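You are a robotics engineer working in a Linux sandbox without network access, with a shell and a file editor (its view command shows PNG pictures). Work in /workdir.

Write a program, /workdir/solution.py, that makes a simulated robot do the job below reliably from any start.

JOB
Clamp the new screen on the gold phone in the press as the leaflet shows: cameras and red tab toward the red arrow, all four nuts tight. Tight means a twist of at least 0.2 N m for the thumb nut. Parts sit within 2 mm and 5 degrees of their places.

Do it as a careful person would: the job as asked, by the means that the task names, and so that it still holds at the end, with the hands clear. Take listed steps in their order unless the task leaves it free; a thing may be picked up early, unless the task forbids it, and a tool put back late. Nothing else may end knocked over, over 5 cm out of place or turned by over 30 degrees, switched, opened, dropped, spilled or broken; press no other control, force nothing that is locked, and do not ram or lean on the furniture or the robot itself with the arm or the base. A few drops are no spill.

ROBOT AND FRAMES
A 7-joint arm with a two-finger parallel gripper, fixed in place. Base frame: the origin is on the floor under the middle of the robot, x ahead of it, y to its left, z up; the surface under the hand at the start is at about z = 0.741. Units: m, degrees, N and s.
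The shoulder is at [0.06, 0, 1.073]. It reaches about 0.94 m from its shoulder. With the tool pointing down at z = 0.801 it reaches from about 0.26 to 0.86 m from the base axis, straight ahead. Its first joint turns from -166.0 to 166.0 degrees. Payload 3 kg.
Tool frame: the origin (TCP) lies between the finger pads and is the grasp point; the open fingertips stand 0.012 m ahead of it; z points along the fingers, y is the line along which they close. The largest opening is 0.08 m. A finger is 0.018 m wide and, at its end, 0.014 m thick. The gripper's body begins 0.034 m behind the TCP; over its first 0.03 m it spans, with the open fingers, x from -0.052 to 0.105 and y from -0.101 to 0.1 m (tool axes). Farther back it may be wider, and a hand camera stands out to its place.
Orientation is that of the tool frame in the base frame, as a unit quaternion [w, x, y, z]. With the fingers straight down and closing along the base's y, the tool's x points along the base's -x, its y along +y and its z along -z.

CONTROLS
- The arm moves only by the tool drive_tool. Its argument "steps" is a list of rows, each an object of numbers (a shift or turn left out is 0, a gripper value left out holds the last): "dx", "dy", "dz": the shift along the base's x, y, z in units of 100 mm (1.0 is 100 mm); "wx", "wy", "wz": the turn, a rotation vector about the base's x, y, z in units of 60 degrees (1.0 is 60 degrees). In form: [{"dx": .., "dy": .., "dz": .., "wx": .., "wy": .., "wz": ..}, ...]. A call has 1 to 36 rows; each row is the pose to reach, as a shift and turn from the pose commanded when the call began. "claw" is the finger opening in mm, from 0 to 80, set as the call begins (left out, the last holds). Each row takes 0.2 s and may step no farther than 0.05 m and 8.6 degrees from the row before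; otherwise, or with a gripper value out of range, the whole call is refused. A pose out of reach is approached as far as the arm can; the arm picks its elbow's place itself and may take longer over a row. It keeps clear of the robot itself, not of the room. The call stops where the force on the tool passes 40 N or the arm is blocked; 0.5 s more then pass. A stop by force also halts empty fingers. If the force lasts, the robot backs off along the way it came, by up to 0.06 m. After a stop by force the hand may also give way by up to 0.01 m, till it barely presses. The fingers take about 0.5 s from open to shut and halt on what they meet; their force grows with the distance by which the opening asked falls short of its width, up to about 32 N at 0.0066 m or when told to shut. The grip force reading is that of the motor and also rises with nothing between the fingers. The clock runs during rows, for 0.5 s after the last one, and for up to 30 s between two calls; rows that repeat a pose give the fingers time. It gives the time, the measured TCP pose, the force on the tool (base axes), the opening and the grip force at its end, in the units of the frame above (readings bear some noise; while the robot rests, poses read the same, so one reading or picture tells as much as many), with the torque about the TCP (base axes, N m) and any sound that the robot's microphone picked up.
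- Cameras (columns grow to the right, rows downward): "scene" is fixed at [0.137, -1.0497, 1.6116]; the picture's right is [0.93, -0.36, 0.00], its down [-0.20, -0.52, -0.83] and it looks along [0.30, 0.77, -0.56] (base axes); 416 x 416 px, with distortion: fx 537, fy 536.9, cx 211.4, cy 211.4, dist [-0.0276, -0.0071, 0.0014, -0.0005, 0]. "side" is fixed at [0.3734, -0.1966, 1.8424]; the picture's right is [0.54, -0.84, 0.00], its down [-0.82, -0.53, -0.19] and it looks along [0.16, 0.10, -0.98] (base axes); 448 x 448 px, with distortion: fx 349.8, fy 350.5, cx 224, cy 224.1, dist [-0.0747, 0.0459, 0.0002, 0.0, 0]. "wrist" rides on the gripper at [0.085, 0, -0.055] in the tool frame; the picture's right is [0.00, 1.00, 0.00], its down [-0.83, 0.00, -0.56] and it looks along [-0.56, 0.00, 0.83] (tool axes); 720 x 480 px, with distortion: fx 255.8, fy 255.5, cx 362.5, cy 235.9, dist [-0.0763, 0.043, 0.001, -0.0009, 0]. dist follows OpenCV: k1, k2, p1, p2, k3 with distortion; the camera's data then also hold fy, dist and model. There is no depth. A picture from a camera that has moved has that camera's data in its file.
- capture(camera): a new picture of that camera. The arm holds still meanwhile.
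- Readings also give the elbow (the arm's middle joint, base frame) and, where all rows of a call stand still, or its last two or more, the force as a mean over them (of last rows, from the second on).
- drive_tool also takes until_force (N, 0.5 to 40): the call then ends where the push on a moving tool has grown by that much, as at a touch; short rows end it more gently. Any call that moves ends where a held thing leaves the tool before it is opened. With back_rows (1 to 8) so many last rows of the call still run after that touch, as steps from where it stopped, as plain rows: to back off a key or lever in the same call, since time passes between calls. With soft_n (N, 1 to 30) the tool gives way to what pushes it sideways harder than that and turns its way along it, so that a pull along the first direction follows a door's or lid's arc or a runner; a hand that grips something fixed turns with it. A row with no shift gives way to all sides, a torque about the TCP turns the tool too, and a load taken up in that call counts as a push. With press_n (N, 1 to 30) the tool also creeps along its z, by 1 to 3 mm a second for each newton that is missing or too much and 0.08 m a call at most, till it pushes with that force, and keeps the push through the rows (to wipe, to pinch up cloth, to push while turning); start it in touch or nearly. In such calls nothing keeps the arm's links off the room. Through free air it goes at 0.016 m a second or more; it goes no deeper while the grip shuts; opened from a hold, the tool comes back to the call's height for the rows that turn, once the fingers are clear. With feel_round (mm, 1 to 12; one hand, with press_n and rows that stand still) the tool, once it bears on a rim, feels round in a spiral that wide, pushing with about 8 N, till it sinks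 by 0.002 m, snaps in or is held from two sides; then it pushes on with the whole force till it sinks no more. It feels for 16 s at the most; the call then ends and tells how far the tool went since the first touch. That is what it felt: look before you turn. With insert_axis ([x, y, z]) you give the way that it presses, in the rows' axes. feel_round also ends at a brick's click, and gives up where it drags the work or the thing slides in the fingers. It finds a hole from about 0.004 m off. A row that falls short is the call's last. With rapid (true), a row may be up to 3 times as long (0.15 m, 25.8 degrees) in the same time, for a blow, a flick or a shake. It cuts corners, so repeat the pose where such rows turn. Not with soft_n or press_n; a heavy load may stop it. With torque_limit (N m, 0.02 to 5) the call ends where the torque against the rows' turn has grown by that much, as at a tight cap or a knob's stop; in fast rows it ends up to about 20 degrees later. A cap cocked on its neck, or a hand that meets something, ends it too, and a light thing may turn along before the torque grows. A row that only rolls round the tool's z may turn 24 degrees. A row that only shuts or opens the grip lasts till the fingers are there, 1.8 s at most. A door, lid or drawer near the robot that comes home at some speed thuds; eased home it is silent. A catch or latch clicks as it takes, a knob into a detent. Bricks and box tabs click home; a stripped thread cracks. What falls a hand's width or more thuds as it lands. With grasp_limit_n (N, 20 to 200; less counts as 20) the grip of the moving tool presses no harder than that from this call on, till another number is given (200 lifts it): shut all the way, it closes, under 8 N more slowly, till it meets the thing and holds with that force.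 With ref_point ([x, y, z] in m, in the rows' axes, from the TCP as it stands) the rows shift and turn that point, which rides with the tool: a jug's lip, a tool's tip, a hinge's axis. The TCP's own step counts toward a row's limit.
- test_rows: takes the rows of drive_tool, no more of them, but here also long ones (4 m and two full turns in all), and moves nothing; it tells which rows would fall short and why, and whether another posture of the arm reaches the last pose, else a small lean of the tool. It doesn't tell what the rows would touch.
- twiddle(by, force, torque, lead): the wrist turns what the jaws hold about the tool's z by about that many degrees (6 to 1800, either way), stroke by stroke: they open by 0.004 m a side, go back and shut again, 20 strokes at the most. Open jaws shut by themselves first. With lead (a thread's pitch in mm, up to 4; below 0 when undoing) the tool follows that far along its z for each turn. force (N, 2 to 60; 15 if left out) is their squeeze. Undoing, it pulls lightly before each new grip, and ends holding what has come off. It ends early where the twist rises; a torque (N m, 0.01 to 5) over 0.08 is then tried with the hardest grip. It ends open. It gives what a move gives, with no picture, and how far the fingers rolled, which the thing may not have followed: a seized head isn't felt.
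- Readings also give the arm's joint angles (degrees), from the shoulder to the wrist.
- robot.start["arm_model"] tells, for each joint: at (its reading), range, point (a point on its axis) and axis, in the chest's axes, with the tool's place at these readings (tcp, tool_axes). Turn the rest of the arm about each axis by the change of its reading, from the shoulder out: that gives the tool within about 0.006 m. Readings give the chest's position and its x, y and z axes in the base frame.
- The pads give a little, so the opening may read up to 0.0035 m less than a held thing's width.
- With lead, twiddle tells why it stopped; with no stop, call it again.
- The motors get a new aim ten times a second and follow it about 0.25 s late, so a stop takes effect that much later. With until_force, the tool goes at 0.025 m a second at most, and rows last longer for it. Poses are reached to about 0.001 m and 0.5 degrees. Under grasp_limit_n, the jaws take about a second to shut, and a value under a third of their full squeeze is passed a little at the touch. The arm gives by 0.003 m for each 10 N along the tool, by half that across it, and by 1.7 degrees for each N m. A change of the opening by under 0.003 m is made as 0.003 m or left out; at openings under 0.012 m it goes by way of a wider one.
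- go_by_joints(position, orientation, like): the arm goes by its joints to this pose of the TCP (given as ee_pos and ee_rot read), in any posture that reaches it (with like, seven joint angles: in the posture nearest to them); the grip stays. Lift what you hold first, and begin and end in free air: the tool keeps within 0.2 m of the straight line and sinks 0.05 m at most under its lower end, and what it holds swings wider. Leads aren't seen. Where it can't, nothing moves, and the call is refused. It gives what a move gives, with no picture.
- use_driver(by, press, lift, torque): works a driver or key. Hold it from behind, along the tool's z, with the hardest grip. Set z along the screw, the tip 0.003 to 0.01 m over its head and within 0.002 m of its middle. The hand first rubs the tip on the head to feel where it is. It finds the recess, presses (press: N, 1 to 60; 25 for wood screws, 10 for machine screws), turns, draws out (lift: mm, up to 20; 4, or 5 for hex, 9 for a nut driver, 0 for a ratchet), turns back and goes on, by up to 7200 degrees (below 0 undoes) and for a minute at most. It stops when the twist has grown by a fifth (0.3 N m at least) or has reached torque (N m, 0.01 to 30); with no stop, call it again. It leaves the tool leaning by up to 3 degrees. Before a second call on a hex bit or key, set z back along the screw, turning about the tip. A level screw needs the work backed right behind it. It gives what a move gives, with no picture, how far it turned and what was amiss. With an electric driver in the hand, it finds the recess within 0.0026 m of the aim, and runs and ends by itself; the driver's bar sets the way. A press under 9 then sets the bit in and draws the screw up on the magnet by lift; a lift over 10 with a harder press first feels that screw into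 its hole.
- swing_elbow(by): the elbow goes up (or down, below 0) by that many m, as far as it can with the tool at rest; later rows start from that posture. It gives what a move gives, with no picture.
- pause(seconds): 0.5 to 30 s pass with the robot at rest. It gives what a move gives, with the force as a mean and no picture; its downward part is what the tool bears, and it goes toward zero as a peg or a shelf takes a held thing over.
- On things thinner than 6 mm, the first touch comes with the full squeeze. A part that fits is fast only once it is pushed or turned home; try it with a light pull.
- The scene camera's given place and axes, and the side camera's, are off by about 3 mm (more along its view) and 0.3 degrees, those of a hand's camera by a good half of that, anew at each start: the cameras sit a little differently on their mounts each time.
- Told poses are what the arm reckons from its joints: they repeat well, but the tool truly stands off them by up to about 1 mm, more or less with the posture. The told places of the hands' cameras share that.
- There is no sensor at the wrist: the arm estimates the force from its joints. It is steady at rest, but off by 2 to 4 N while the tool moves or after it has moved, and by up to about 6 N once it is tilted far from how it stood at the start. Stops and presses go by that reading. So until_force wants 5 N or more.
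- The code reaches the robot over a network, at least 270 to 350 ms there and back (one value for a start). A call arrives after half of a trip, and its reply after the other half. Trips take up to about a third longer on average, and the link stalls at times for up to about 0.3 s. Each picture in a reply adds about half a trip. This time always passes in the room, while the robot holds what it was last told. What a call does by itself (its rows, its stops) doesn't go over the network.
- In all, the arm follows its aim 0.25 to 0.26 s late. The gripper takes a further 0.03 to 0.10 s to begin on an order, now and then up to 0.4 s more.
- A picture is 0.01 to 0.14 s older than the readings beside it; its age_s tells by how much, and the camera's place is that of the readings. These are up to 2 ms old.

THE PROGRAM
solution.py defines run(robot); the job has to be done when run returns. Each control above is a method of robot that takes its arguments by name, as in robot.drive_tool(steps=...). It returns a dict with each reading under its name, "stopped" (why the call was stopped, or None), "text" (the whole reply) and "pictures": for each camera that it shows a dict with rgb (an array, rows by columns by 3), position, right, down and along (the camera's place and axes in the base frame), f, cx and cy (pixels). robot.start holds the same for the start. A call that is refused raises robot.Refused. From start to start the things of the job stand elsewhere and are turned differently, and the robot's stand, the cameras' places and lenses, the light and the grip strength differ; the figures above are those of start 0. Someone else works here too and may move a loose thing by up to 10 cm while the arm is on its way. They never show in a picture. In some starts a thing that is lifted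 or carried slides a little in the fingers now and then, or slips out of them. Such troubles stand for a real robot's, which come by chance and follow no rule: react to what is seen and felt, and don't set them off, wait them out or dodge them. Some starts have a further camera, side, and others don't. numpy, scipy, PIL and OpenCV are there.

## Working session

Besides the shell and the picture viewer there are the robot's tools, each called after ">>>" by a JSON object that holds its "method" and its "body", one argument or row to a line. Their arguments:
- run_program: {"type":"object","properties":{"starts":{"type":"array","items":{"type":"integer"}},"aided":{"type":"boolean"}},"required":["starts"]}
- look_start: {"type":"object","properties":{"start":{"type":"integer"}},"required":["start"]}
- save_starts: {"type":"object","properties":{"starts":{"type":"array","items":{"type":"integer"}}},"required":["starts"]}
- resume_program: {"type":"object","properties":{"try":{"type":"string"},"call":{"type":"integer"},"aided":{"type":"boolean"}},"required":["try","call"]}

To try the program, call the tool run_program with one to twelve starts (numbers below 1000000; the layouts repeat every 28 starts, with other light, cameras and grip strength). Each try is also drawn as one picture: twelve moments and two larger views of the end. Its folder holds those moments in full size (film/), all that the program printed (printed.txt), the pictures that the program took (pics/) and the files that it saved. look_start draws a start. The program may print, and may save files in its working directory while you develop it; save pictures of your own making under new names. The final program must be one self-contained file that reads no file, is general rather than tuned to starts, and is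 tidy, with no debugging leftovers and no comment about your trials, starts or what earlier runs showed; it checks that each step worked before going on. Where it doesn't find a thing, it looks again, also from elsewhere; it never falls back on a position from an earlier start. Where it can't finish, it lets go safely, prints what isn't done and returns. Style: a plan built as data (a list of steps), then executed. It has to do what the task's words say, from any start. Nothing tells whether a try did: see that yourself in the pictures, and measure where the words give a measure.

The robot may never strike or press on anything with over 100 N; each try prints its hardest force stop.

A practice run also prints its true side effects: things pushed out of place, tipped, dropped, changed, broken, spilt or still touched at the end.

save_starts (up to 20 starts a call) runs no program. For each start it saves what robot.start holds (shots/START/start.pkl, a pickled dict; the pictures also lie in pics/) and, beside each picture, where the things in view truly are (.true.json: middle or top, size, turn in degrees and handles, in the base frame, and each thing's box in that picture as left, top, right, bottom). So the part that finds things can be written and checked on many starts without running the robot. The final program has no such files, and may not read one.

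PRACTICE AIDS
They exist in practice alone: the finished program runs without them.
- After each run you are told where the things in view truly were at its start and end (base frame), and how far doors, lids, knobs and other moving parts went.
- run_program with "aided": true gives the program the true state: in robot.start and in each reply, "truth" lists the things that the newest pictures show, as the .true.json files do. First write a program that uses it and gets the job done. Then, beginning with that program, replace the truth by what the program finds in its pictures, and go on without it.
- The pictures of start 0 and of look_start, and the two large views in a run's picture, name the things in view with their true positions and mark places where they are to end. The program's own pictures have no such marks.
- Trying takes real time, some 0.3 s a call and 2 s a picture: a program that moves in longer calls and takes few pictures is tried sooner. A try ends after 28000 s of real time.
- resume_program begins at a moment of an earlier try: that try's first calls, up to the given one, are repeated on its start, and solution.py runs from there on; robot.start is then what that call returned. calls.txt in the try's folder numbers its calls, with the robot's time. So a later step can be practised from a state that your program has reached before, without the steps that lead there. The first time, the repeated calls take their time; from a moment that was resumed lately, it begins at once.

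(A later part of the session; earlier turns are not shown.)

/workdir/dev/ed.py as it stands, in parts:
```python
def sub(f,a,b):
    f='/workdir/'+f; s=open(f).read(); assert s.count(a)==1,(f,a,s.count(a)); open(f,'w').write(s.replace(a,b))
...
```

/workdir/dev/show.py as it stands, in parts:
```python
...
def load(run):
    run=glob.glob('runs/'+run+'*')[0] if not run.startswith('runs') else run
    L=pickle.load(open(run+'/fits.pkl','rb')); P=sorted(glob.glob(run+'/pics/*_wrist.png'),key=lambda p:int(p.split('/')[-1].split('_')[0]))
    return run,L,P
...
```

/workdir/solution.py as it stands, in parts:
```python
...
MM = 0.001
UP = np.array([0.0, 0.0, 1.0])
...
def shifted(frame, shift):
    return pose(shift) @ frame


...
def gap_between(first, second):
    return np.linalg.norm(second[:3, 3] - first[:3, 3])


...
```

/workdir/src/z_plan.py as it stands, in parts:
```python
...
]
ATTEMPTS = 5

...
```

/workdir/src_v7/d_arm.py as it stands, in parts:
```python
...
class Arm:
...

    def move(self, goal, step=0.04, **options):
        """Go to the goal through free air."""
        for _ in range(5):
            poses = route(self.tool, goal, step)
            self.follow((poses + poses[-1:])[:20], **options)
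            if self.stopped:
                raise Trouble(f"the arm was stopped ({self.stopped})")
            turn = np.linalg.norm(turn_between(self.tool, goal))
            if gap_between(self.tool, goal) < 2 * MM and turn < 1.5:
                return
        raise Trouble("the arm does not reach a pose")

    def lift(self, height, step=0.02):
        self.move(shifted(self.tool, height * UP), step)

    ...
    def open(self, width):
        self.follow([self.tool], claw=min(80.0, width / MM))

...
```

```bash
cd /workdir && grep -v "^      #.*measure_base" runs/053_start182/debug.txt | cut -c1-170 | head -70
```

```text
== #0 t1699 cpu1 start nut 2
Trouble with the step 'start nut 2': the nut is nowhere to be seen.
    base [499.1, 581.1, 741.0] y-49.4 t0.0 short -0.4
    missing nut 1 views 6 False cpu8
    missing nut 0 views 6 True cpu45
    parts [('nut', '[544.7, 576.1, 795.5] y19.3 t0.3'), ('nut', '[454.8, 599.4, 816.3] y-86.0 t126.6')]
== #18 t1729 cpu45 start nut 2
      #23 p10 measure 1.00 n22 d[0.5, -0.0, -0.2] r[0.5, 0.4, -0.0]
    seen [545.3, 576.3, 795.3] y19.3 t0.0 []
    took nut cost 2.3 grip [0.0, 0.0, 15.5] tilt 0 twist 75 r 0.753 op 25.3
      #35 p11 measure_held 0.50 n25 d[-0.4, -0.6, 2.4] r[0.0, -2.6, -0.0]
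      #35 p11 measure_held 0.40 n21 d[-2.2, -0.1, -0.0] r[0.0, -0.2, 0.0]
      #37 p12 measure_held 0.54 n28 d[0.7, -0.2, -0.5] r[0.1, -1.5, 0.0]
      #37 p12 measure_held 0.50 n25 d[-0.0, -0.0, -0.0] r[0.0, -0.2, -0.0]
      #39 drive_tool t1793 z836.8 F[3.0, -1.0, -0.2] op25.2 | stopped in row 4: the force on the tool changed by as much as was asked; th 
      offset 1.4 over 7.2 turn 0.3
      #41 p13 measure_held 0.55 n29 d[1.1, -0.1, -0.8] r[-0.0, -1.6, -0.0]
      #43 p14 measure_held 0.56 n29 d[1.8, -0.1, -1.6] r[-0.1, -1.7, 0.0]
      #43 p14 measure_held 0.48 n25 d[0.0, -0.0, 0.0] r[0.0, -0.0, 0.0]
      #45 drive_tool t1802 z834.2 F[0.9, -0.5, 0.9] op25.2 | stopped in row 6: the force on the tool changed by as much as was asked; th 
      offset 1.4 over 2.3 turn 0.2
      #47 p15 measure_held 0.60 n30 d[1.3, 0.3, -0.7] r[-0.0, -2.0, -0.0]
      #49 p16 measure_held 0.72 n36 d[-1.5, 0.1, 0.8] r[-0.0, -10.5, -0.0]
      #49 p16 measure_held 0.46 n23 d[0.0, -0.0, 0.0] r[0.0, -0.1, -0.0]
      #51 drive_tool t1810 z835.4 F[2.0, -0.8, -1.6] op25.2 | stopped in row 6: the force on the tool changed by as much as was asked; th 
      offset 0.9 over 3.7 turn 0.7
Trouble with the step 'start nut 2': the nut does not go onto its seat.
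      #56 drive_tool t1821 z813.5 F[-0.5, -1.4, 1.2] op25.2 | stopped in row 12: the force on the tool changed by as much as was asked; t 
    base [498.6, 581.3, 741.0] y-49.0 t0.0 short -0.9
    missing nut 1 views 6 False cpu57
    missing nut 0 views 6 True cpu98
    parts [('nut', '[542.1, 576.3, 796.0] y15.1 t0.2'), ('nut', '[454.1, 598.7, 816.7] y-141.7 t125.7')]
== #76 t1854 cpu98 start nut 2
      #77 swing_elbow t1886 z1001.0 F[0.2, -0.3, -0.3] op80.0 |   0 None [32.9, 7.7]
      #80 swing_elbow t1892 z876.6 F[0.2, -0.3, -0.8] op40.9 |   0 None [20.7, -113.2]
      #83 p26 measure 1.00 n25 d[0.7, 0.0, -0.8] r[0.1, 1.2, -0.0]
    seen [542.9, 576.5, 795.2] y15.1 t0.0 []
    took nut cost 2.2 grip [0.0, 0.0, 15.5] tilt 0 twist 70 r 0.752 op 25.6
      #94 p27 measure_held 1.00 n50 d[1.2, -0.5, -0.5] r[0.0, -0.6, -0.0]
      #94 p27 measure_held 0.96 n49 d[0.3, -0.3, -0.0] r[0.0, -0.1, 0.0]
      #96 p28 measure_held 1.00 n50 d[1.0, -0.2, -0.6] r[0.0, -0.5, -0.0]
      #96 p28 measure_held 0.96 n49 d[0.0, -0.1, -0.0] r[0.0, 0.0, -0.0]
      #98 drive_tool t1919 z832.8 F[0.1, -1.0, 0.1] op25.3 | stopped in row 6: the force on the tool changed by as much as was asked; th 
      offset 0.2 over 0.1 turn 0.4
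      offset 0.2 over 0.1 turn 0.4
      #101 drive_tool t1931 z832.5 F[1.4, -0.8, -0.6] op25.3 | stopped in row 4: the force on the tool changed by as much as was asked; th 
    tug True
== #103 t1934 cpu101 start nut 3
      #109 p30 measure 0.76 n129 d[1.1, 0.4, 1.5] r[-1.7, 1.2, 0.0]
    seen [454.6, 599.1, 814.6] y-157.8 t127.6 []
      #112 drive_tool t1960 z833.2 F[1.6, -1.2, 0.5] op0.0 | stopped in row 13: the force on the tool changed by as much as was asked; t 
Dragged nut [434.6, 692.0, 741.0] y-157.8 t0.0
Trouble with the step 'start nut 3': the arm does not reach a pose.
Trouble with the step 'start nut 3': the arm does not reach a pose.
    base [498.7, 581.0, 741.0] y-49.1 t0.0 short -0.9
    missing nut 1 views 6 False cpu115
    missing nut 1 views 6 True cpu137
      #147 swing_elbow t2039 z1040.9 F[0.2, -0.1, 0.5] op79.5 |   0 None [34.3, -0.1]
    missing nut 1 views 12 False cpu143
    missing nut 0 views 12 True cpu229
    parts [('nut', '[452.3, 657.0, 769.1] y-49.0 t84.1')]
== #157 t2055 cpu229 start nut 3
      #164 p46 measure 0.74 n120 d[0.4, 0.2, 0.2] r[-3.1, 2.6, -0.0]
    seen [452.6, 656.9, 768.7] y-47.3 t86.7 []
Trouble with the step 'start nut 3': the hand cannot get at the nut.
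    base [498.7, 581.2, 741.0] y-49.2 t0.0 short -0.8
      #171 swing_elbow t2114 z900.4 F[1.2, -1.1, 0.7] op79.5 |   0 None [25.4, -68.7]
      #174 swing_elbow t2119 z1001.3 F[0.7, -1.6, 0.3] op79.5 |   0 None [25.1, -11.7]
    parts [('nut', '[466.3, 649.8, 755.0] y42.7 t0.1')]
== #184 t2133 cpu237 start nut 3
```

```bash
cd /workdir && python3 - <<'E'
import pickle
J=pickle.load(open('runs/053_start182/joints.pkl','rb'))
for j in J:
    if 108<=j[0]<=132: print(j[0],j[1],round(j[2]),[round(x*1e3) for x in j[3]],j[4],j[5])
E
grep -v "^      #.*measure_base" runs/053_start182/debug.txt | cut -c1-170 | tail -22
```

```text
108 drive_tool 1943 [462, 601, 860] [45.2, 45.9, 14.3, 82.8, -12.7, 52.9, -26.9] 0.0413
110 drive_tool 1955 [462, 601, 863] [53.6, 45.0, 3.6, 82.4, -3.7, 53.1, 28.3] 0.0
111 drive_tool 1956 [463, 601, 853] [53.0, 45.6, 4.0, 83.2, -3.3, 51.1, 27.8] 0.0
112 drive_tool 1960 [463, 602, 833] [53.4, 47.9, 3.7, 82.1, -3.7, 50.2, 28.2] 0.0
113 drive_tool 1965 [442, 695, 797] [59.4, 70.3, 3.8, 46.2, -4.2, 63.7, 32.4] 0.0
114 drive_tool 1967 [443, 695, 847] [59.2, 64.8, 4.0, 49.0, -4.1, 66.5, 32.5] 0.0
115 drive_tool 1969 [442, 695, 865] [59.2, 63.2, 4.1, 49.3, -4.1, 67.8, 32.5] 0.0
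116 drive_tool 1971 [453, 686, 864] [58.4, 75.3, 6.0, 26.4, -5.3, 83.0, 7.8] 0.0405
117 drive_tool 1972 [453, 685, 865] [58.5, 75.1, 5.9, 26.7, -5.6, 83.2, 6.5] 0.0405
118 drive_tool 1973 [454, 683, 864] [58.3, 74.9, 6.1, 26.9, -5.6, 83.4, 4.5] 0.0405
119 drive_tool 1974 [454, 682, 865] [58.9, 72.9, 3.5, 30.4, -3.4, 82.1, 2.9] 0.0405
120 drive_tool 1976 [454, 681, 865] [58.8, 71.7, 3.6, 32.6, -3.7, 81.1, 1.5] 0.0405
121 drive_tool 1977 [454, 681, 865] [58.8, 71.8, 3.6, 32.6, -3.6, 81.1, 1.5] 0.0544
122 drive_tool 1979 [453, 678, 931] [59.4, 68.7, 1.9, 28.4, -1.9, 88.2, 1.0] 0.0544
123 drive_tool 1980 [453, 678, 934] [59.4, 69.0, 1.9, 27.6, -1.9, 88.8, 1.0] 0.0544
124 drive_tool 1981 [452, 678, 935] [59.5, 68.8, 1.9, 27.6, -1.9, 89.0, 1.1] 0.0544
125 drive_tool 1982 [452, 678, 937] [59.4, 68.8, 1.9, 27.4, -1.9, 89.1, 1.0] 0.0544
126 drive_tool 1983 [452, 678, 938] [59.4, 68.8, 1.9, 27.3, -1.9, 89.2, 1.0] 0.0544
127 drive_tool 1984 [452, 678, 938] [59.4, 68.8, 1.9, 27.4, -1.9, 89.2, 1.0] 0.0685
128 drive_tool 1986 [452, 678, 941] [59.5, 69.3, 1.9, 26.0, -1.9, 90.1, 1.0] 0.0685
129 drive_tool 1988 [485, 565, 902] [54.4, 38.4, -1.7, 87.8, 1.3, 53.9, -0.9] 0.0795
131 drive_tool 1992 [486, 566, 900] [42.2, 39.6, 13.5, 87.3, -10.6, 54.3, -74.1] 0.0795
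      #147 swing_elbow t2039 z1040.9 F[0.2, -0.1, 0.5] op79.5 |   0 None [34.3, -0.1]
    missing nut 1 views 12 False cpu143
    missing nut 0 views 12 True cpu229
    parts [('nut', '[452.3, 657.0, 769.1] y-49.0 t84.1')]
== #157 t2055 cpu229 start nut 3
      #164 p46 measure 0.74 n120 d[0.4, 0.2, 0.2] r[-3.1, 2.6, -0.0]
    seen [452.6, 656.9, 768.7] y-47.3 t86.7 []
Trouble with the step 'start nut 3': the hand cannot get at the nut.
    base [498.7, 581.2, 741.0] y-49.2 t0.0 short -0.8
      #171 swing_elbow t2114 z900.4 F[1.2, -1.1, 0.7] op79.5 |   0 None [25.4, -68.7]
      #174 swing_elbow t2119 z1001.3 F[0.7, -1.6, 0.3] op79.5 |   0 None [25.1, -11.7]
    parts [('nut', '[466.3, 649.8, 755.0] y42.7 t0.1')]
== #184 t2133 cpu237 start nut 3
      #189 swing_elbow t2146 z863.0 F[1.7, -1.4, -0.1] op39.4 |   0 None [11.0, -119.5]
      #192 p56 measure 0.00 n0 d[0.0, 0.0, 0.0] r[0.0, 0.0, -0.0]
Trouble with the step 'start nut 3': the nut is not where it was.
    base [498.8, 581.3, 741.0] y-49.1 t0.0 short -0.6
    parts [('nut', '[466.5, 650.1, 755.1] y24.6 t0.0')]
== #210 t2181 cpu241 start nut 3
      #217 p66 measure 0.00 n0 d[0.0, 0.0, 0.0] r[0.0, 0.0, 0.0]
Trouble with the step 'start nut 3': the nut is not where it was.
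Not done: start nut 3; take the hand away.
```

View /workdir/runs/053_start182/film.png

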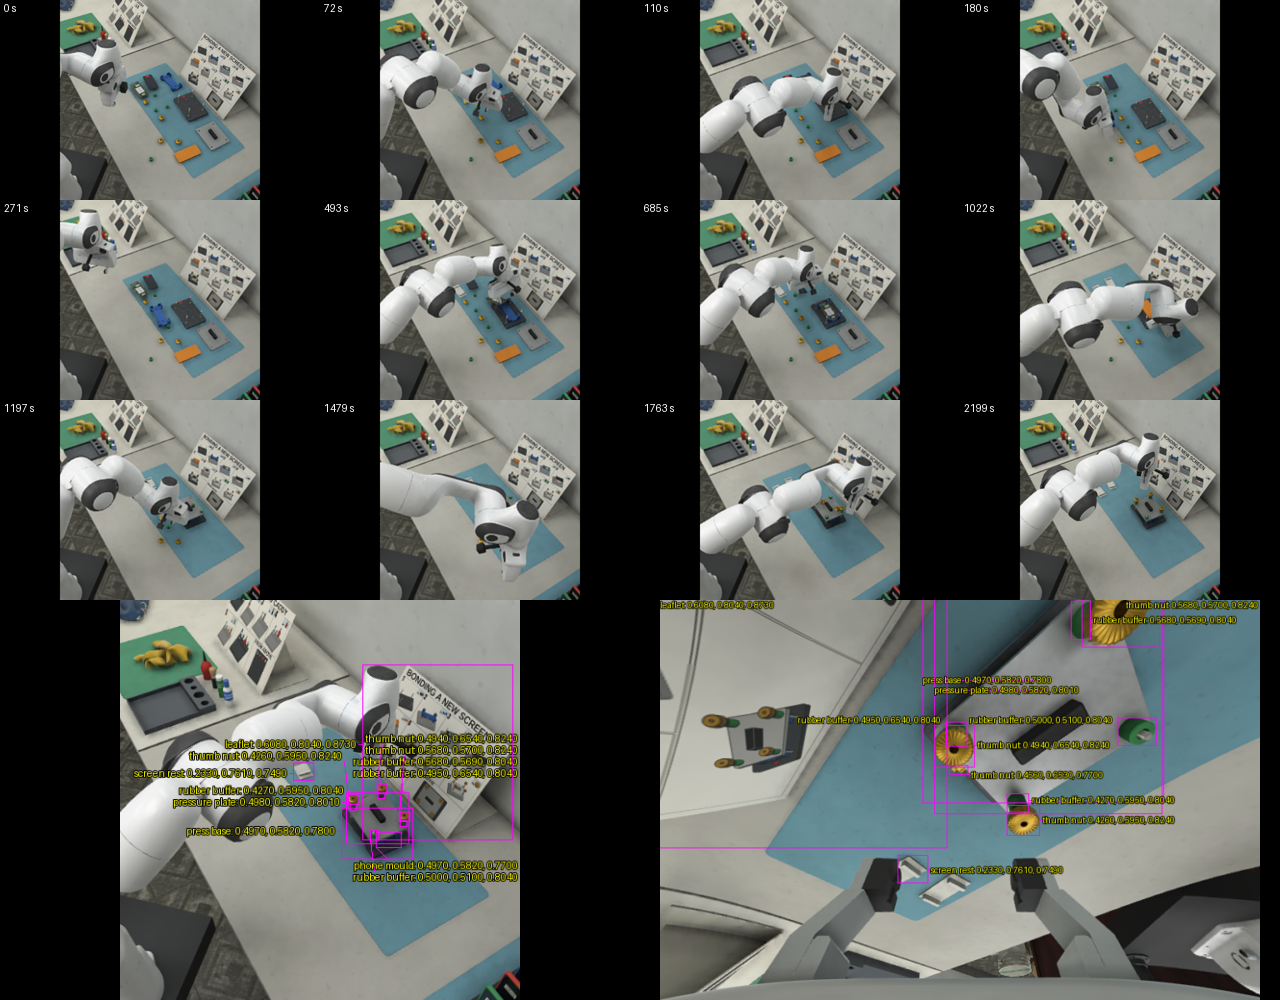

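```bash
cd /workdir && python3 - <<'E'
exec(open('dev/ed.py').read())
sub('src/d_arm.py','''    def move(self, goal, step=0.04, **options):
        """Go to the goal through free air."""
        for _ in range(5):
''','''    def move(self, goal, step=0.04, slack=2 * MM, **options):
        """Go to the goal through free air."""
        for _ in range(8):
''')
sub('src/d_arm.py','if gap_between(self.tool, goal) < 2 * MM and turn < 1.5:','if gap_between(self.tool, goal) < slack and turn < 1.5:')
sub('src/d_arm.py','self.move(shifted(self.tool, height * UP), step)','self.move(shifted(self.tool, height * UP), step, 8 * MM)')
sub('src/z_plan.py','ATTEMPTS = 5','ATTEMPTS = 8')
E
grep -n "\.move(" src/*.py | grep -v "def "; ./mk.sh; awk 'length>100' solution.py; python3 -m pyflakes solution.py 2>&1 | head; rm -rf src_v8; cp -r src src_v8
```

```text
src/d_arm.py:98:        self.move(shifted(self.tool, height * UP), step, 8 * MM)
src/e_bench.py:140:        arm.move(over, 0.03 if self.held else 0.045,
src/e_bench.py:143:            arm.move(goal, 0.02)
src/g_job.py:138:            arm.move(tool((kind.hover + 6) * MM), 0.012)
src/g_job.py:140:            arm.move(tool(kind.hover * MM))
src/g_job.py:150:            arm.move(tool((kind.hover + 10) * MM), 0.01)
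src/g_job.py:234:        self.arm.move(shifted(self.nut_grip(post), 0.014 * UP))
python3.13: No module named pyflakes
```

>>> {"method": "run_program", "body": {
  "starts": [186,187,188,189,190,191,192,193,194,195,196,197]
}}

```text
start 186: the program ran to its end; ended at 1632 s after 818 calls; force stops 0; side effects: none; picture: runs/054_start186/film.png
truly, at the start (base frame, m): press base middle [0.696, 0.042, 0.78], turned 3.0 degrees; phone mould middle [0.467, 0.136, 0.754], turned 0.0 degrees; opened gold phone middle [0.548, 0.285, 0.76], turned -102.0 degrees; new screen middle [0.645, 0.281, 0.757], turned -88.0 degrees; pressure pad middle [0.528, -0.095, 0.747], turned 66.0 degrees; pressure plate middle [0.754, -0.167, 0.755], turned -94.0 degrees; rubber buffer middle [0.753, 0.247, 0.75], turned -163.0 degrees; rubber buffer middle [0.706, 0.269, 0.75], turned -37.0 degrees; rubber buffer middle [0.534, -0.29, 0.75], turned 7.0 degrees; rubber buffer middle [0.72, 0.152, 0.75], turned 94.0 degrees; thumb nut middle [0.624, -0.151, 0.749], turned -31.0 degrees; thumb nut middle [0.765, -0.281, 0.749], turned -103.0 degrees; thumb nut middle [0.51, 0.015, 0.749], turned -140.0 degrees; thumb nut middle [0.597, -0.32, 0.749], turned -35.0 degrees; phone rest middle [0.548, 0.285, 0.749], turned -102.0 degrees; screen rest middle [0.645, 0.281, 0.749], turned -88.0 degrees
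truly, at the end (base frame, m): press base middle [0.695, 0.042, 0.78], turned 4.0 degrees; phone mould middle [0.695, 0.041, 0.77], turned 3.0 degrees; opened gold phone middle [0.696, 0.041, 0.771], turned 3.0 degrees; new screen middle [0.695, 0.042, 0.776], turned 3.0 degrees; pressure pad middle [0.695, 0.041, 0.782], turned 2.0 degrees; pressure plate middle [0.696, 0.042, 0.8], turned -176.0 degrees; rubber buffer middle [0.642, -0.006, 0.804], turned -139.0 degrees; rubber buffer middle [0.637, 0.083, 0.803], turned -16.0 degrees; rubber buffer middle [0.748, 0.09, 0.803], turned 45.0 degrees; rubber buffer middle [0.754, 0.001, 0.803], turned -126.0 degrees; thumb nut middle [0.642, -0.007, 0.819], turned -169.0 degrees; thumb nut middle [0.749, 0.09, 0.819], turned -49.0 degrees; thumb nut middle [0.754, 0.0, 0.819], turned 3.0 degrees; thumb nut middle [0.637, 0.083, 0.819], turned -15.0 degrees; leaflet middle [0.936, 0.092, 0.873], turned -91.0 degrees; screen rest middle [0.645, 0.281, 0.749], turned -88.0 degrees
Trouble with the step 'lay the phone in the mould, cameras toward the arrow': the phone does not go onto its seat.
The screen is clamped on the phone, and all four nuts are tight.

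start 187: the program ran to its end; ended at 1628 s after 782 calls; force stops 0; side effects: none; picture: runs/054_start187/film.png
truly, at the start (base frame, m): press base middle [0.649, 0.081, 0.78], turned -90.0 degrees; phone mould middle [0.738, 0.275, 0.755], turned -87.0 degrees; opened gold phone middle [0.487, 0.308, 0.76], turned -121.0 degrees; new screen middle [0.611, 0.278, 0.757], turned -79.0 degrees; pressure pad middle [0.593, -0.286, 0.747], turned 21.0 degrees; pressure plate middle [0.698, -0.144, 0.755], turned -84.0 degrees; rubber buffer middle [0.421, 0.206, 0.748], turned 14.0 degrees; rubber buffer middle [0.555, 0.024, 0.75], turned -174.0 degrees; rubber buffer middle [0.381, -0.02, 0.748], turned -147.0 degrees; rubber buffer middle [0.512, 0.096, 0.75], turned -100.0 degrees; thumb nut middle [0.49, -0.033, 0.749], turned 52.0 degrees; thumb nut middle [0.548, 0.166, 0.749], turned 173.0 degrees; thumb nut middle [0.406, -0.16, 0.747], turned 166.0 degrees; thumb nut middle [0.583, -0.057, 0.749], turned 68.0 degrees
truly, at the end (base frame, m): press base middle [0.646, 0.078, 0.78], turned -90.0 degrees; phone mould middle [0.647, 0.078, 0.77], turned -90.0 degrees; opened gold phone middle [0.647, 0.078, 0.77], turned -90.0 degrees; new screen middle [0.647, 0.078, 0.776], turned -90.0 degrees; pressure pad middle [0.647, 0.078, 0.782], turned 89.0 degrees; pressure plate middle [0.646, 0.078, 0.8], turned -90.0 degrees; rubber buffer middle [0.601, 0.134, 0.803], turned -2.0 degrees; rubber buffer middle [0.691, 0.022, 0.804], turned -159.0 degrees; rubber buffer middle [0.691, 0.134, 0.803], turned -123.0 degrees; rubber buffer middle [0.601, 0.023, 0.803], turned -66.0 degrees; thumb nut middle [0.601, 0.134, 0.819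], turned 58.0 degrees; thumb nut middle [0.601, 0.022, 0.819], turned -50.0 degrees; thumb nut middle [0.691, 0.022, 0.819], turned 24.0 degrees; thumb nut middle [0.691, 0.134, 0.819], turned 136.0 degrees; leaflet middle [0.892, 0.065, 0.873], turned -90.0 degrees; screen rest middle [0.611, 0.278, 0.749], turned -79.0 degrees
The screen is clamped on the phone, and all four nuts are tight.

start 188: the program ran to its end; ended at 2174 s after 1010 calls; force stops 0; side effects: none; picture: runs/054_start188/film.png
truly, at the start (base frame, m): press base middle [0.441, 0.654, 0.78], turned -44.0 degrees; phone mould middle [0.336, 0.816, 0.755], turned -33.0 degrees; opened gold phone middle [0.189, 0.557, 0.759], turned -17.0 degrees; new screen middle [0.248, 0.718, 0.757], turned -45.0 degrees; pressure pad middle [0.547, 0.365, 0.747], turned 117.0 degrees; pressure plate middle [0.617, 0.507, 0.755], turned -50.0 degrees; rubber buffer middle [0.409, 0.435, 0.75], turned 61.0 degrees; rubber buffer middle [0.407, 0.529, 0.75], turned -170.0 degrees; rubber buffer middle [0.339, 0.613, 0.75], turned 100.0 degrees; rubber buffer middle [0.301, 0.518, 0.75], turned 175.0 degrees; thumb nut middle [0.486, 0.307, 0.749], turned 161.0 degrees; thumb nut middle [0.52, 0.213, 0.747], turned 138.0 degrees; thumb nut middle [0.415, 0.376, 0.747], turned 140.0 degrees; thumb nut middle [0.643, 0.29, 0.749], turned -121.0 degrees
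truly, at the end (base frame, m): press base middle [0.426, 0.629, 0.78], turned -43.0 degrees; phone mould middle [0.425, 0.628, 0.77], turned 137.0 degrees; opened gold phone middle [0.426, 0.629, 0.771], turned -43.0 degrees; new screen middle [0.426, 0.629, 0.776], turned -43.0 degrees; pressure pad middle [0.425, 0.629, 0.782], turned 136.0 degrees; pressure plate middle [0.425, 0.629, 0.8], turned -44.0 degrees; rubber buffer middle [0.416, 0.7, 0.803], turned 56.0 degrees; rubber buffer middle [0.354, 0.635, 0.804], turned 174.0 degrees; rubber buffer middle [0.497, 0.623, 0.803], turned -16.0 degrees; rubber buffer middle [0.435, 0.558, 0.804], turned -176.0 degrees; thumb nut middle [0.354, 0.635, 0.819], turned 32.0 degrees; thumb nut middle [0.416, 0.7, 0.819], turned -6.0 degrees; thumb nut middle [0.497, 0.623, 0.819], turned 143.0 degrees; thumb nut middle [0.435, 0.557, 0.819], turned 96.0 degrees; leaflet middle [0.636, 0.777, 0.873], turned -44.0 degrees; screen rest middle [0.248, 0.718, 0.749], turned -45.0 degrees
Trouble with the step 'screw a nut onto post 1': the arm was stopped (stopped in row 4: the held thing left the tool; the commanded pose is now the measured one).
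Trouble with the step 'screw a nut onto post 1': the nut does not sit right in the fingers.
Trouble with the step 'screw a nut onto post 1': the arm was stopped (stopped in row 18: the held thing left the tool; the commanded pose is now the measured one).
Trouble with the step 'screw a nut onto post 1': the arm was stopped (stopped in row 4: the held thing left the tool; the commanded pose is now the measured one).
The screen is clamped on the phone, and all four nuts are tight.

start 189: the program ran to its end; ended at 1379 s after 702 calls; force stops 0; side effects: none; picture: runs/054_start189/film.png
truly, at the start (base frame, m): press base middle [0.708, 0.135, 0.78], turned -83.0 degrees; phone mould middle [0.773, 0.403, 0.755], turned -82.0 degrees; opened gold phone middle [0.549, 0.367, 0.76], turned -61.0 degrees; new screen middle [0.667, 0.427, 0.757], turned -77.0 degrees; pressure pad middle [0.565, -0.195, 0.747], turned 3.0 degrees; pressure plate middle [0.763, -0.055, 0.755], turned -90.0 degrees; rubber buffer middle [0.673, 0.319, 0.75], turned 58.0 degrees; rubber buffer middle [0.496, 0.199, 0.748], turned 138.0 degrees; rubber buffer middle [0.609, 0.041, 0.75], turned 171.0 degrees; rubber buffer middle [0.564, -0.022, 0.75], turned 82.0 degrees; thumb nut middle [0.506, 0.013, 0.747], turned 59.0 degrees; thumb nut middle [0.346, -0.074, 0.747], turned -174.0 degrees; thumb nut middle [0.617, -0.022, 0.749], turned 62.0 degrees; thumb nut middle [0.565, 0.08, 0.749], turned -98.0 degrees; phone rest middle [0.549, 0.367, 0.749], turned -61.0 degrees
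truly, at the end (base frame, m): press base middle [0.707, 0.135, 0.78], turned -84.0 degrees; phone mould middle [0.708, 0.135, 0.77], turned 96.0 degrees; opened gold phone middle [0.708, 0.135, 0.771], turned -84.0 degrees; new screen middle [0.708, 0.135, 0.776], turned -84.0 degrees; pressure pad middle [0.708, 0.134, 0.782], turned 96.0 degrees; pressure plate middle [0.708, 0.136, 0.8], turned -84.0 degrees; rubber buffer middle [0.746, 0.196, 0.803], turned 64.0 degrees; rubber buffer middle [0.758, 0.085, 0.803], turned 122.0 degrees; rubber buffer middle [0.669, 0.075, 0.803], turned 161.0 degrees; rubber buffer middle [0.657, 0.186, 0.803], turned 105.0 degrees; thumb nut middle [0.657, 0.186, 0.819], turned -148.0 degrees; thumb nut middle [0.669, 0.074, 0.819], turned -35.0 degrees; thumb nut middle [0.758, 0.084, 0.819], turned 165.0 degrees; thumb nut middle [0.746, 0.196, 0.819], turned -17.0 degrees; leaflet middle [0.944, 0.163, 0.873], turned -90.0 degrees; phone rest middle [0.549, 0.367, 0.749], turned -61.0 degrees
The screen is clamped on the phone, and all four nuts are tight.

start 190: the program ran to its end; ended at 1448 s after 720 calls; force stops 0; side effects: none; picture: runs/054_start190/film.png
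truly, at the start (base frame, m): press base middle [0.665, 0.109, 0.78], turned -163.0 degrees; phone mould middle [0.778, 0.422, 0.755], turned -76.0 degrees; opened gold phone middle [0.544, 0.293, 0.76], turned -68.0 degrees; new screen middle [0.671, 0.368, 0.757], turned -99.0 degrees; pressure pad middle [0.576, -0.081, 0.747], turned -118.0 degrees; pressure plate middle [0.754, -0.157, 0.755], turned 2.0 degrees; rubber buffer middle [0.815, 0.205, 0.75], turned -14.0 degrees; rubber buffer middle [0.567, 0.392, 0.75], turned -160.0 degrees; rubber buffer middle [0.467, 0.187, 0.748], turned -141.0 degrees; rubber buffer middle [0.812, 0.151, 0.75], turned 96.0 degrees; thumb nut middle [0.437, 0.021, 0.747], turned 15.0 degrees; thumb nut middle [0.675, 0.257, 0.749], turned -123.0 degrees; thumb nut middle [0.526, 0.176, 0.749], turned 54.0 degrees; thumb nut middle [0.813, 0.086, 0.749], turned 135.0 degrees; phone rest middle [0.544, 0.293, 0.749], turned -68.0 degrees
truly, at the end (base frame, m): press base middle [0.665, 0.109, 0.78], turned -163.0 degrees; phone mould middle [0.664, 0.109, 0.77], turned 17.0 degrees; opened gold phone middle [0.664, 0.109, 0.77], turned -163.0 degrees; new screen middle [0.664, 0.108, 0.776], turned -163.0 degrees; pressure pad middle [0.664, 0.109, 0.782], turned -164.0 degrees; pressure plate middle [0.664, 0.108, 0.8], turned 17.0 degrees; rubber buffer middle [0.731, 0.082, 0.803], turned 35.0 degrees; rubber buffer middle [0.623, 0.049, 0.803], turned 163.0 degrees; rubber buffer middle [0.705, 0.167, 0.803], turned -118.0 degrees; rubber buffer middle [0.598, 0.135, 0.803], turned 149.0 degrees; thumb nut middle [0.624, 0.049, 0.819], turned 73.0 degrees; thumb nut middle [0.705, 0.168, 0.819], turned -39.0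 degrees; thumb nut middle [0.731, 0.082, 0.819], turned 45.0 degrees; thumb nut middle [0.598, 0.135, 0.819], turned -83.0 degrees; phone rest middle [0.544, 0.293, 0.749], turned -68.0 degrees; screen rest middle [0.671, 0.368, 0.749], turned -99.0 degrees
The screen is clamped on the phone, and all four nuts are tight.

start 191: the program ran to its end; ended at 1474 s after 721 calls; force stops 0; side effects: none; picture: runs/054_start191/film.png
truly, at the start (base frame, m): press base middle [0.732, 0.036, 0.78], turned -62.0 degrees; phone mould middle [0.79, 0.388, 0.755], turned -4.0 degrees; opened gold phone middle [0.574, 0.253, 0.76], turned -92.0 degrees; new screen middle [0.751, 0.245, 0.757], turned -94.0 degrees; pressure pad middle [0.598, -0.229, 0.747], turned -66.0 degrees; pressure plate middle [0.744, -0.17, 0.755], turned 87.0 degrees; rubber buffer middle [0.453, 0.158, 0.748], turned 59.0 degrees; rubber buffer middle [0.589, 0.096, 0.75], turned -135.0 degrees; rubber buffer middle [0.499, 0.048, 0.748], turned -52.0 degrees; rubber buffer middle [0.587, -0.079, 0.75], turned -40.0 degrees; thumb nut middle [0.412, -0.148, 0.747], turned 38.0 degrees; thumb nut middle [0.686, -0.282, 0.749], turned 122.0 degrees; thumb nut middle [0.501, 0.004, 0.747], turned -13.0 degrees; thumb nut middle [0.489, -0.083, 0.747], turned -47.0 degrees
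truly, at the end (base frame, m): press base middle [0.728, 0.035, 0.78], turned -62.0 degrees; phone mould middle [0.728, 0.035, 0.77], turned 118.0 degrees; opened gold phone middle [0.729, 0.036, 0.77], turned -62.0 degrees; new screen middle [0.729, 0.035, 0.776], turned -62.0 degrees; pressure pad middle [0.729, 0.036, 0.782], turned 118.0 degrees; pressure plate middle [0.728, 0.036, 0.8], turned 119.0 degrees; rubber buffer middle [0.795, 0.008, 0.803], turned 42.0 degrees; rubber buffer middle [0.716, -0.035, 0.803], turned -118.0 degrees; rubber buffer middle [0.741, 0.106, 0.803], turned -86.0 degrees; rubber buffer middle [0.662, 0.063, 0.803], turned -13.0 degrees; thumb nut middle [0.662, 0.063, 0.819], turned -150.0 degrees; thumb nut middle [0.741, 0.106, 0.819], turned -173.0 degrees; thumb nut middle [0.795, 0.007, 0.819], turned 5.0 degrees; thumb nut middle [0.715, -0.036, 0.819], turned 69.0 degrees; leaflet middle [0.942, 0.065, 0.873], turned -90.0 degrees; screen rest middle [0.751, 0.245, 0.749], turned -94.0 degrees
Trouble with the step 'set the mould on the two pins': the mould is not where it was.
The screen is clamped on the phone, and all four nuts are tight.

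start 192: the program ran to its end; ended at 1585 s after 784 calls; force stops 0; side effects: none; picture: runs/054_start192/film.png
truly, at the start (base frame, m): press base middle [0.658, 0.119, 0.78], turned -4.0 degrees; phone mould middle [0.473, 0.326, 0.754], turned -79.0 degrees; opened gold phone middle [0.576, 0.267, 0.76], turned -84.0 degrees; new screen middle [0.743, 0.279, 0.757], turned -62.0 degrees; pressure pad middle [0.733, -0.186, 0.747], turned -60.0 degrees; pressure plate middle [0.751, -0.031, 0.755], turned 175.0 degrees; rubber buffer middle [0.532, 0.052, 0.75], turned 65.0 degrees; rubber buffer middle [0.679, 0.421, 0.75], turned -69.0 degrees; rubber buffer middle [0.509, -0.159, 0.748], turned -139.0 degrees; rubber buffer middle [0.442, -0.056, 0.748], turned 159.0 degrees; thumb nut middle [0.6, 0.004, 0.749], turned 139.0 degrees; thumb nut middle [0.554, -0.157, 0.749], turned -125.0 degrees; thumb nut middle [0.393, -0.229, 0.747], turned 58.0 degrees; thumb nut middle [0.369, -0.008, 0.747], turned 115.0 degrees; phone rest middle [0.576, 0.267, 0.749], turned -84.0 degrees
truly, at the end (base frame, m): press base middle [0.658, 0.118, 0.78], turned -4.0 degrees; phone mould middle [0.658, 0.118, 0.77], turned 176.0 degrees; opened gold phone middle [0.658, 0.118, 0.77], turned -4.0 degrees; new screen middle [0.658, 0.118, 0.776], turned -4.0 degrees; pressure pad middle [0.657, 0.119, 0.782], turned -4.0 degrees; pressure plate middle [0.657, 0.119, 0.8], turned 176.0 degrees; rubber buffer middle [0.717, 0.159, 0.803], turned 68.0 degrees; rubber buffer middle [0.598, 0.078, 0.803], turned -90.0 degrees; rubber buffer middle [0.605, 0.167, 0.803], turned -161.0 degrees; rubber buffer middle [0.71, 0.069, 0.803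], turned -167.0 degrees; thumb nut middle [0.605, 0.167, 0.819], turned 162.0 degrees; thumb nut middle [0.598, 0.078, 0.819], turned 13.0 degrees; thumb nut middle [0.717, 0.159, 0.819], turned 149.0 degrees; thumb nut middle [0.71, 0.069, 0.819], turned -92.0 degrees; leaflet middle [0.942, 0.065, 0.873], turned -90.0 degrees; screen rest middle [0.743, 0.279, 0.749], turned -62.0 degrees
Trouble with the step 'put a buffer on post 3': the buffer is not where it was.
The screen is clamped on the phone, and all four nuts are tight.

start 193: the program ran to its end; ended at 1469 s after 724 calls; force stops 0; side effects: none; picture: runs/054_start193/film.png
truly, at the start (base frame, m): press base middle [0.669, 0.136, 0.78], turned -103.0 degrees; phone mould middle [0.7, 0.398, 0.755], turned -87.0 degrees; opened gold phone middle [0.526, 0.375, 0.76], turned -99.0 degrees; new screen middle [0.613, 0.335, 0.757], turned -93.0 degrees; pressure pad middle [0.653, -0.084, 0.747], turned 95.0 degrees; pressure plate middle [0.83, -0.203, 0.754], turned -30.0 degrees; rubber buffer middle [0.514, 0.271, 0.75], turned 35.0 degrees; rubber buffer middle [0.456, 0.32, 0.748], turned -55.0 degrees; rubber buffer middle [0.371, 0.108, 0.748], turned -24.0 degrees; rubber buffer middle [0.587, -0.076, 0.75], turned 132.0 degrees; thumb nut middle [0.479, -0.065, 0.749], turned 106.0 degrees; thumb nut middle [0.55, -0.031, 0.749], turned -171.0 degrees; thumb nut middle [0.383, 0.034, 0.747], turned -138.0 degrees; thumb nut middle [0.528, 0.058, 0.749], turned 110.0 degrees; screen rest middle [0.613, 0.335, 0.749], turned -93.0 degrees
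truly, at the end (base frame, m): press base middle [0.669, 0.135, 0.78], turned -103.0 degrees; phone mould middle [0.669, 0.135, 0.77], turned -103.0 degrees; opened gold phone middle [0.669, 0.135, 0.77], turned -103.0 degrees; new screen middle [0.669, 0.135, 0.776], turned -103.0 degrees; pressure pad middle [0.67, 0.135, 0.782], turned 77.0 degrees; pressure plate middle [0.669, 0.135, 0.8], turned 77.0 degrees; rubber buffer middle [0.638, 0.2, 0.803], turned 23.0 degrees; rubber buffer middle [0.726, 0.179, 0.803], turned -44.0 degrees; rubber buffer middle [0.7, 0.07, 0.803], turned -39.0 degrees; rubber buffer middle [0.612, 0.09, 0.803], turned 179.0 degrees; thumb nut middle [0.7, 0.07, 0.819], turned 180.0 degrees; thumb nut middle [0.612, 0.091, 0.819], turned -54.0 degrees; thumb nut middle [0.725, 0.179, 0.819], turned -92.0 degrees; thumb nut middle [0.638, 0.2, 0.819], turned -126.0 degrees; leaflet middle [0.892, 0.122, 0.873], turned -90.0 degrees; screen rest middle [0.613, 0.335, 0.749], turned -93.0 degrees
The screen is clamped on the phone, and all four nuts are tight.

start 194: the program ran to its end; ended at 1558 s after 789 calls; force stops 0; side effects: none; picture: runs/054_start194/film.png
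truly, at the start (base frame, m): press base middle [0.746, 0.198, 0.78], turned -82.0 degrees; phone mould middle [0.75, 0.561, 0.755], turned -89.0 degrees; opened gold phone middle [0.581, 0.473, 0.76], turned -90.0 degrees; new screen middle [0.664, 0.432, 0.757], turned -94.0 degrees; pressure pad middle [0.615, -0.16, 0.747], turned -13.0 degrees; pressure plate middle [0.753, 0.01, 0.755], turned -90.0 degrees; rubber buffer middle [0.634, 0.246, 0.75], turned -175.0 degrees; rubber buffer middle [0.64, 0.316, 0.75], turned 76.0 degrees; rubber buffer middle [0.555, -0.054, 0.75], turned 103.0 degrees; rubber buffer middle [0.428, 0.33, 0.748], turned 67.0 degrees; thumb nut middle [0.395, 0.034, 0.747], turned 159.0 degrees; thumb nut middle [0.473, 0.218, 0.747], turned -141.0 degrees; thumb nut middle [0.552, 0.079, 0.749], turned 113.0 degrees; thumb nut middle [0.572, 0.161, 0.749], turned -34.0 degrees; phone rest middle [0.581, 0.473, 0.749], turned -90.0 degrees
truly, at the end (base frame, m): press base middle [0.747, 0.199, 0.78], turned -82.0 degrees; phone mould middle [0.747, 0.199, 0.77], turned -81.0 degrees; opened gold phone middle [0.747, 0.199, 0.771], turned -81.0 degrees; new screen middle [0.747, 0.198, 0.776], turned -81.0 degrees; pressure pad middle [0.747, 0.198, 0.782], turned 99.0 degrees; pressure plate middle [0.748, 0.2, 0.8], turned -82.0 degrees; rubber buffer middle [0.711, 0.137, 0.804], turned -95.0 degrees; rubber buffer middle [0.784, 0.261, 0.803], turned 50.0 degrees; rubber buffer middle [0.8, 0.15, 0.803], turned 98.0 degrees; rubber buffer middle [0.695, 0.248, 0.803], turned 50.0 degrees; thumb nut middle [0.711, 0.137, 0.819], turned 7.0 degrees; thumb nut middle [0.695, 0.248, 0.819], turned -69.0 degrees; thumb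 nut middle [0.784, 0.261, 0.819], turned 151.0 degrees; thumb nut middle [0.8, 0.15, 0.819], turned 52.0 degrees; leaflet middle [0.946, 0.272, 0.873], turned -91.0 degrees; screen rest middle [0.664, 0.432, 0.749], turned -94.0 degrees
The screen is clamped on the phone, and all four nuts are tight.

start 195: the program ran to its end; ended at 1670 s after 786 calls; force stops 0; side effects: none; picture: runs/054_start195/film.png
truly, at the start (base frame, m): press base middle [0.754, 0.112, 0.78], turned -82.0 degrees; phone mould middle [0.749, 0.374, 0.755], turned -87.0 degrees; opened gold phone middle [0.558, 0.358, 0.76], turned -76.0 degrees; new screen middle [0.658, 0.354, 0.757], turned -95.0 degrees; pressure pad middle [0.473, -0.104, 0.746], turned -162.0 degrees; pressure plate middle [0.683, -0.096, 0.755], turned -172.0 degrees; rubber buffer middle [0.423, 0.236, 0.748], turned -64.0 degrees; rubber buffer middle [0.462, 0.257, 0.748], turned -3.0 degrees; rubber buffer middle [0.485, 0.009, 0.748], turned 20.0 degrees; rubber buffer middle [0.476, 0.065, 0.748], turned -133.0 degrees; thumb nut middle [0.728, -0.205, 0.749], turned -83.0 degrees; thumb nut middle [0.646, 0.131, 0.749], turned -30.0 degrees; thumb nut middle [0.617, -0.317, 0.747], turned 133.0 degrees; thumb nut middle [0.596, 0.047, 0.749], turned 171.0 degrees; green phone middle [0.61, -0.485, 0.81], turned -90.0 degrees; red phone middle [0.662, -0.485, 0.81], turned -90.0 degrees
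truly, at the end (base frame, m): press base middle [0.746, 0.113, 0.78], turned -81.0 degrees; phone mould middle [0.747, 0.113, 0.77], turned -81.0 degrees; opened gold phone middle [0.747, 0.113, 0.771], turned -81.0 degrees; new screen middle [0.746, 0.113, 0.776], turned -81.0 degrees; pressure pad middle [0.747, 0.113, 0.782], turned -81.0 degrees; pressure plate middle [0.746, 0.113, 0.8], turned -81.0 degrees; rubber buffer middle [0.783, 0.175, 0.803], turned -67.0 degrees; rubber buffer middle [0.71, 0.051, 0.804], turned -33.0 degrees; rubber buffer middle [0.799, 0.065, 0.803], turned 33.0 degrees; rubber buffer middle [0.693, 0.162, 0.804], turned -123.0 degrees; thumb nut middle [0.799, 0.064, 0.819], turned -10.0 degrees; thumb nut middle [0.71, 0.051, 0.819], turned -164.0 degrees; thumb nut middle [0.782, 0.175, 0.819], turned -157.0 degrees; thumb nut middle [0.693, 0.161, 0.819], turned 0.0 degrees; leaflet middle [0.946, 0.096, 0.873], turned -90.0 degrees; screen rest middle [0.658, 0.354, 0.749], turned -95.0 degrees
Trouble with the step 'set the mould on the two pins': the mould is not where it was.
The screen is clamped on the phone, and all four nuts are tight.

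start 196: the program ran to its end; ended at 1531 s after 774 calls; force stops 0; side effects: none; picture: runs/054_start196/film.png
truly, at the start (base frame, m): press base middle [0.742, -0.015, 0.78], turned -93.0 degrees; phone mould middle [0.752, 0.265, 0.755], turned -93.0 degrees; opened gold phone middle [0.552, 0.262, 0.76], turned -71.0 degrees; new screen middle [0.666, 0.225, 0.757], turned -93.0 degrees; pressure pad middle [0.56, -0.051, 0.747], turned -69.0 degrees; pressure plate middle [0.725, -0.201, 0.755], turned 1.0 degrees; rubber buffer middle [0.634, -0.031, 0.75], turned 86.0 degrees; rubber buffer middle [0.619, 0.05, 0.75], turned -163.0 degrees; rubber buffer middle [0.52, -0.269, 0.75], turned 167.0 degrees; rubber buffer middle [0.397, -0.224, 0.748], turned -139.0 degrees; thumb nut middle [0.573, 0.08, 0.749], turned 130.0 degrees; thumb nut middle [0.767, -0.353, 0.749], turned -104.0 degrees; thumb nut middle [0.564, -0.169, 0.749], turned 6.0 degrees; thumb nut middle [0.581, -0.305, 0.749], turned -137.0 degrees; phone rest middle [0.552, 0.262, 0.749], turned -71.0 degrees; screen rest middle [0.666, 0.225, 0.749], turned -93.0 degrees
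truly, at the end (base frame, m): press base middle [0.743, -0.014, 0.78], turned -94.0 degrees; phone mould middle [0.743, -0.014, 0.77], turned -94.0 degrees; opened gold phone middle [0.743, -0.014, 0.77], turned -94.0 degrees; new screen middle [0.742, -0.014, 0.776], turned -94.0 degrees; pressure pad middle [0.743, -0.014, 0.782], turned -93.0 degrees; pressure plate middle [0.743, -0.014, 0.8], turned 86.0 degrees; rubber buffer middle [0.791, 0.039, 0.803], turned 116.0 degrees; rubber buffer middle [0.694, -0.067, 0.803], turned -128.0 degrees; rubber buffer middle [0.701, 0.045, 0.803], turned -160.0 degrees; rubber buffer middle [0.784, -0.072, 0.803], turned -117.0 degrees; thumb nut middle [0.701, 0.045, 0.819], turned -156.0 degrees; thumb nut middle [0.694, -0.067, 0.819], turned -18.0 degrees; thumb nut middle [0.791, 0.039, 0.819], turned 77.0 degrees; thumb nut middle [0.784, -0.073, 0.819], turned -58.0 degrees; leaflet middle [0.94, 0.091, 0.873], turned -90.0 degrees; screen rest middle [0.666, 0.225, 0.749], turned -93.0 degrees
The screen is clamped on the phone, and all four nuts are tight.

start 197: the program ran to its end; ended at 1576 s after 790 calls; force stops 0; side effects: none; picture: runs/054_start197/film.png
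truly, at the start (base frame, m): press base middle [0.66, 0.084, 0.78], turned -82.0 degrees; phone mould middle [0.734, 0.387, 0.755], turned 84.0 degrees; opened gold phone middle [0.462, 0.23, 0.76], turned -59.0 degrees; new screen middle [0.633, 0.346, 0.757], turned -78.0 degrees; pressure pad middle [0.528, -0.124, 0.747], turned -62.0 degrees; pressure plate middle [0.711, -0.141, 0.755], turned -96.0 degrees; rubber buffer middle [0.487, 0.088, 0.75], turned 161.0 degrees; rubber buffer middle [0.537, 0.059, 0.75], turned 76.0 degrees; rubber buffer middle [0.579, 0.219, 0.75], turned 98.0 degrees; rubber buffer middle [0.491, -0.03, 0.75], turned 94.0 degrees; thumb nut middle [0.371, 0.067, 0.747], turned -37.0 degrees; thumb nut middle [0.464, 0.04, 0.749], turned -32.0 degrees; thumb nut middle [0.517, -0.251, 0.749], turned -176.0 degrees; thumb nut middle [0.383, -0.006, 0.747], turned -51.0 degrees; phone rest middle [0.462, 0.231, 0.749], turned -58.0 degrees; screen rest middle [0.633, 0.346, 0.749], turned -78.0 degrees
truly, at the end (base frame, m): press base middle [0.66, 0.083, 0.78], turned -82.0 degrees; phone mould middle [0.661, 0.083, 0.77], turned 98.0 degrees; opened gold phone middle [0.661, 0.083, 0.77], turned -82.0 degrees; new screen middle [0.66, 0.083, 0.776], turned -82.0 degrees; pressure pad middle [0.66, 0.083, 0.782], turned -82.0 degrees; pressure plate middle [0.66, 0.083, 0.8], turned -82.0 degrees; rubber buffer middle [0.607, 0.132, 0.803], turned 162.0 degrees; rubber buffer middle [0.624, 0.021, 0.803], turned 111.0 degrees; rubber buffer middle [0.696, 0.145, 0.803], turned 71.0 degrees; rubber buffer middle [0.712, 0.034, 0.803], turned 85.0 degrees; thumb nut middle [0.608, 0.132, 0.819], turned 30.0 degrees; thumb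 nut middle [0.624, 0.021, 0.819], turned 7.0 degrees; thumb nut middle [0.697, 0.145, 0.819], turned -20.0 degrees; thumb nut middle [0.713, 0.034, 0.819], turned 29.0 degrees; leaflet middle [0.895, 0.107, 0.873], turned -89.0 degrees; phone rest middle [0.462, 0.231, 0.749], turned -58.0 degrees
The screen is clamped on the phone, and all four nuts are tight.
```

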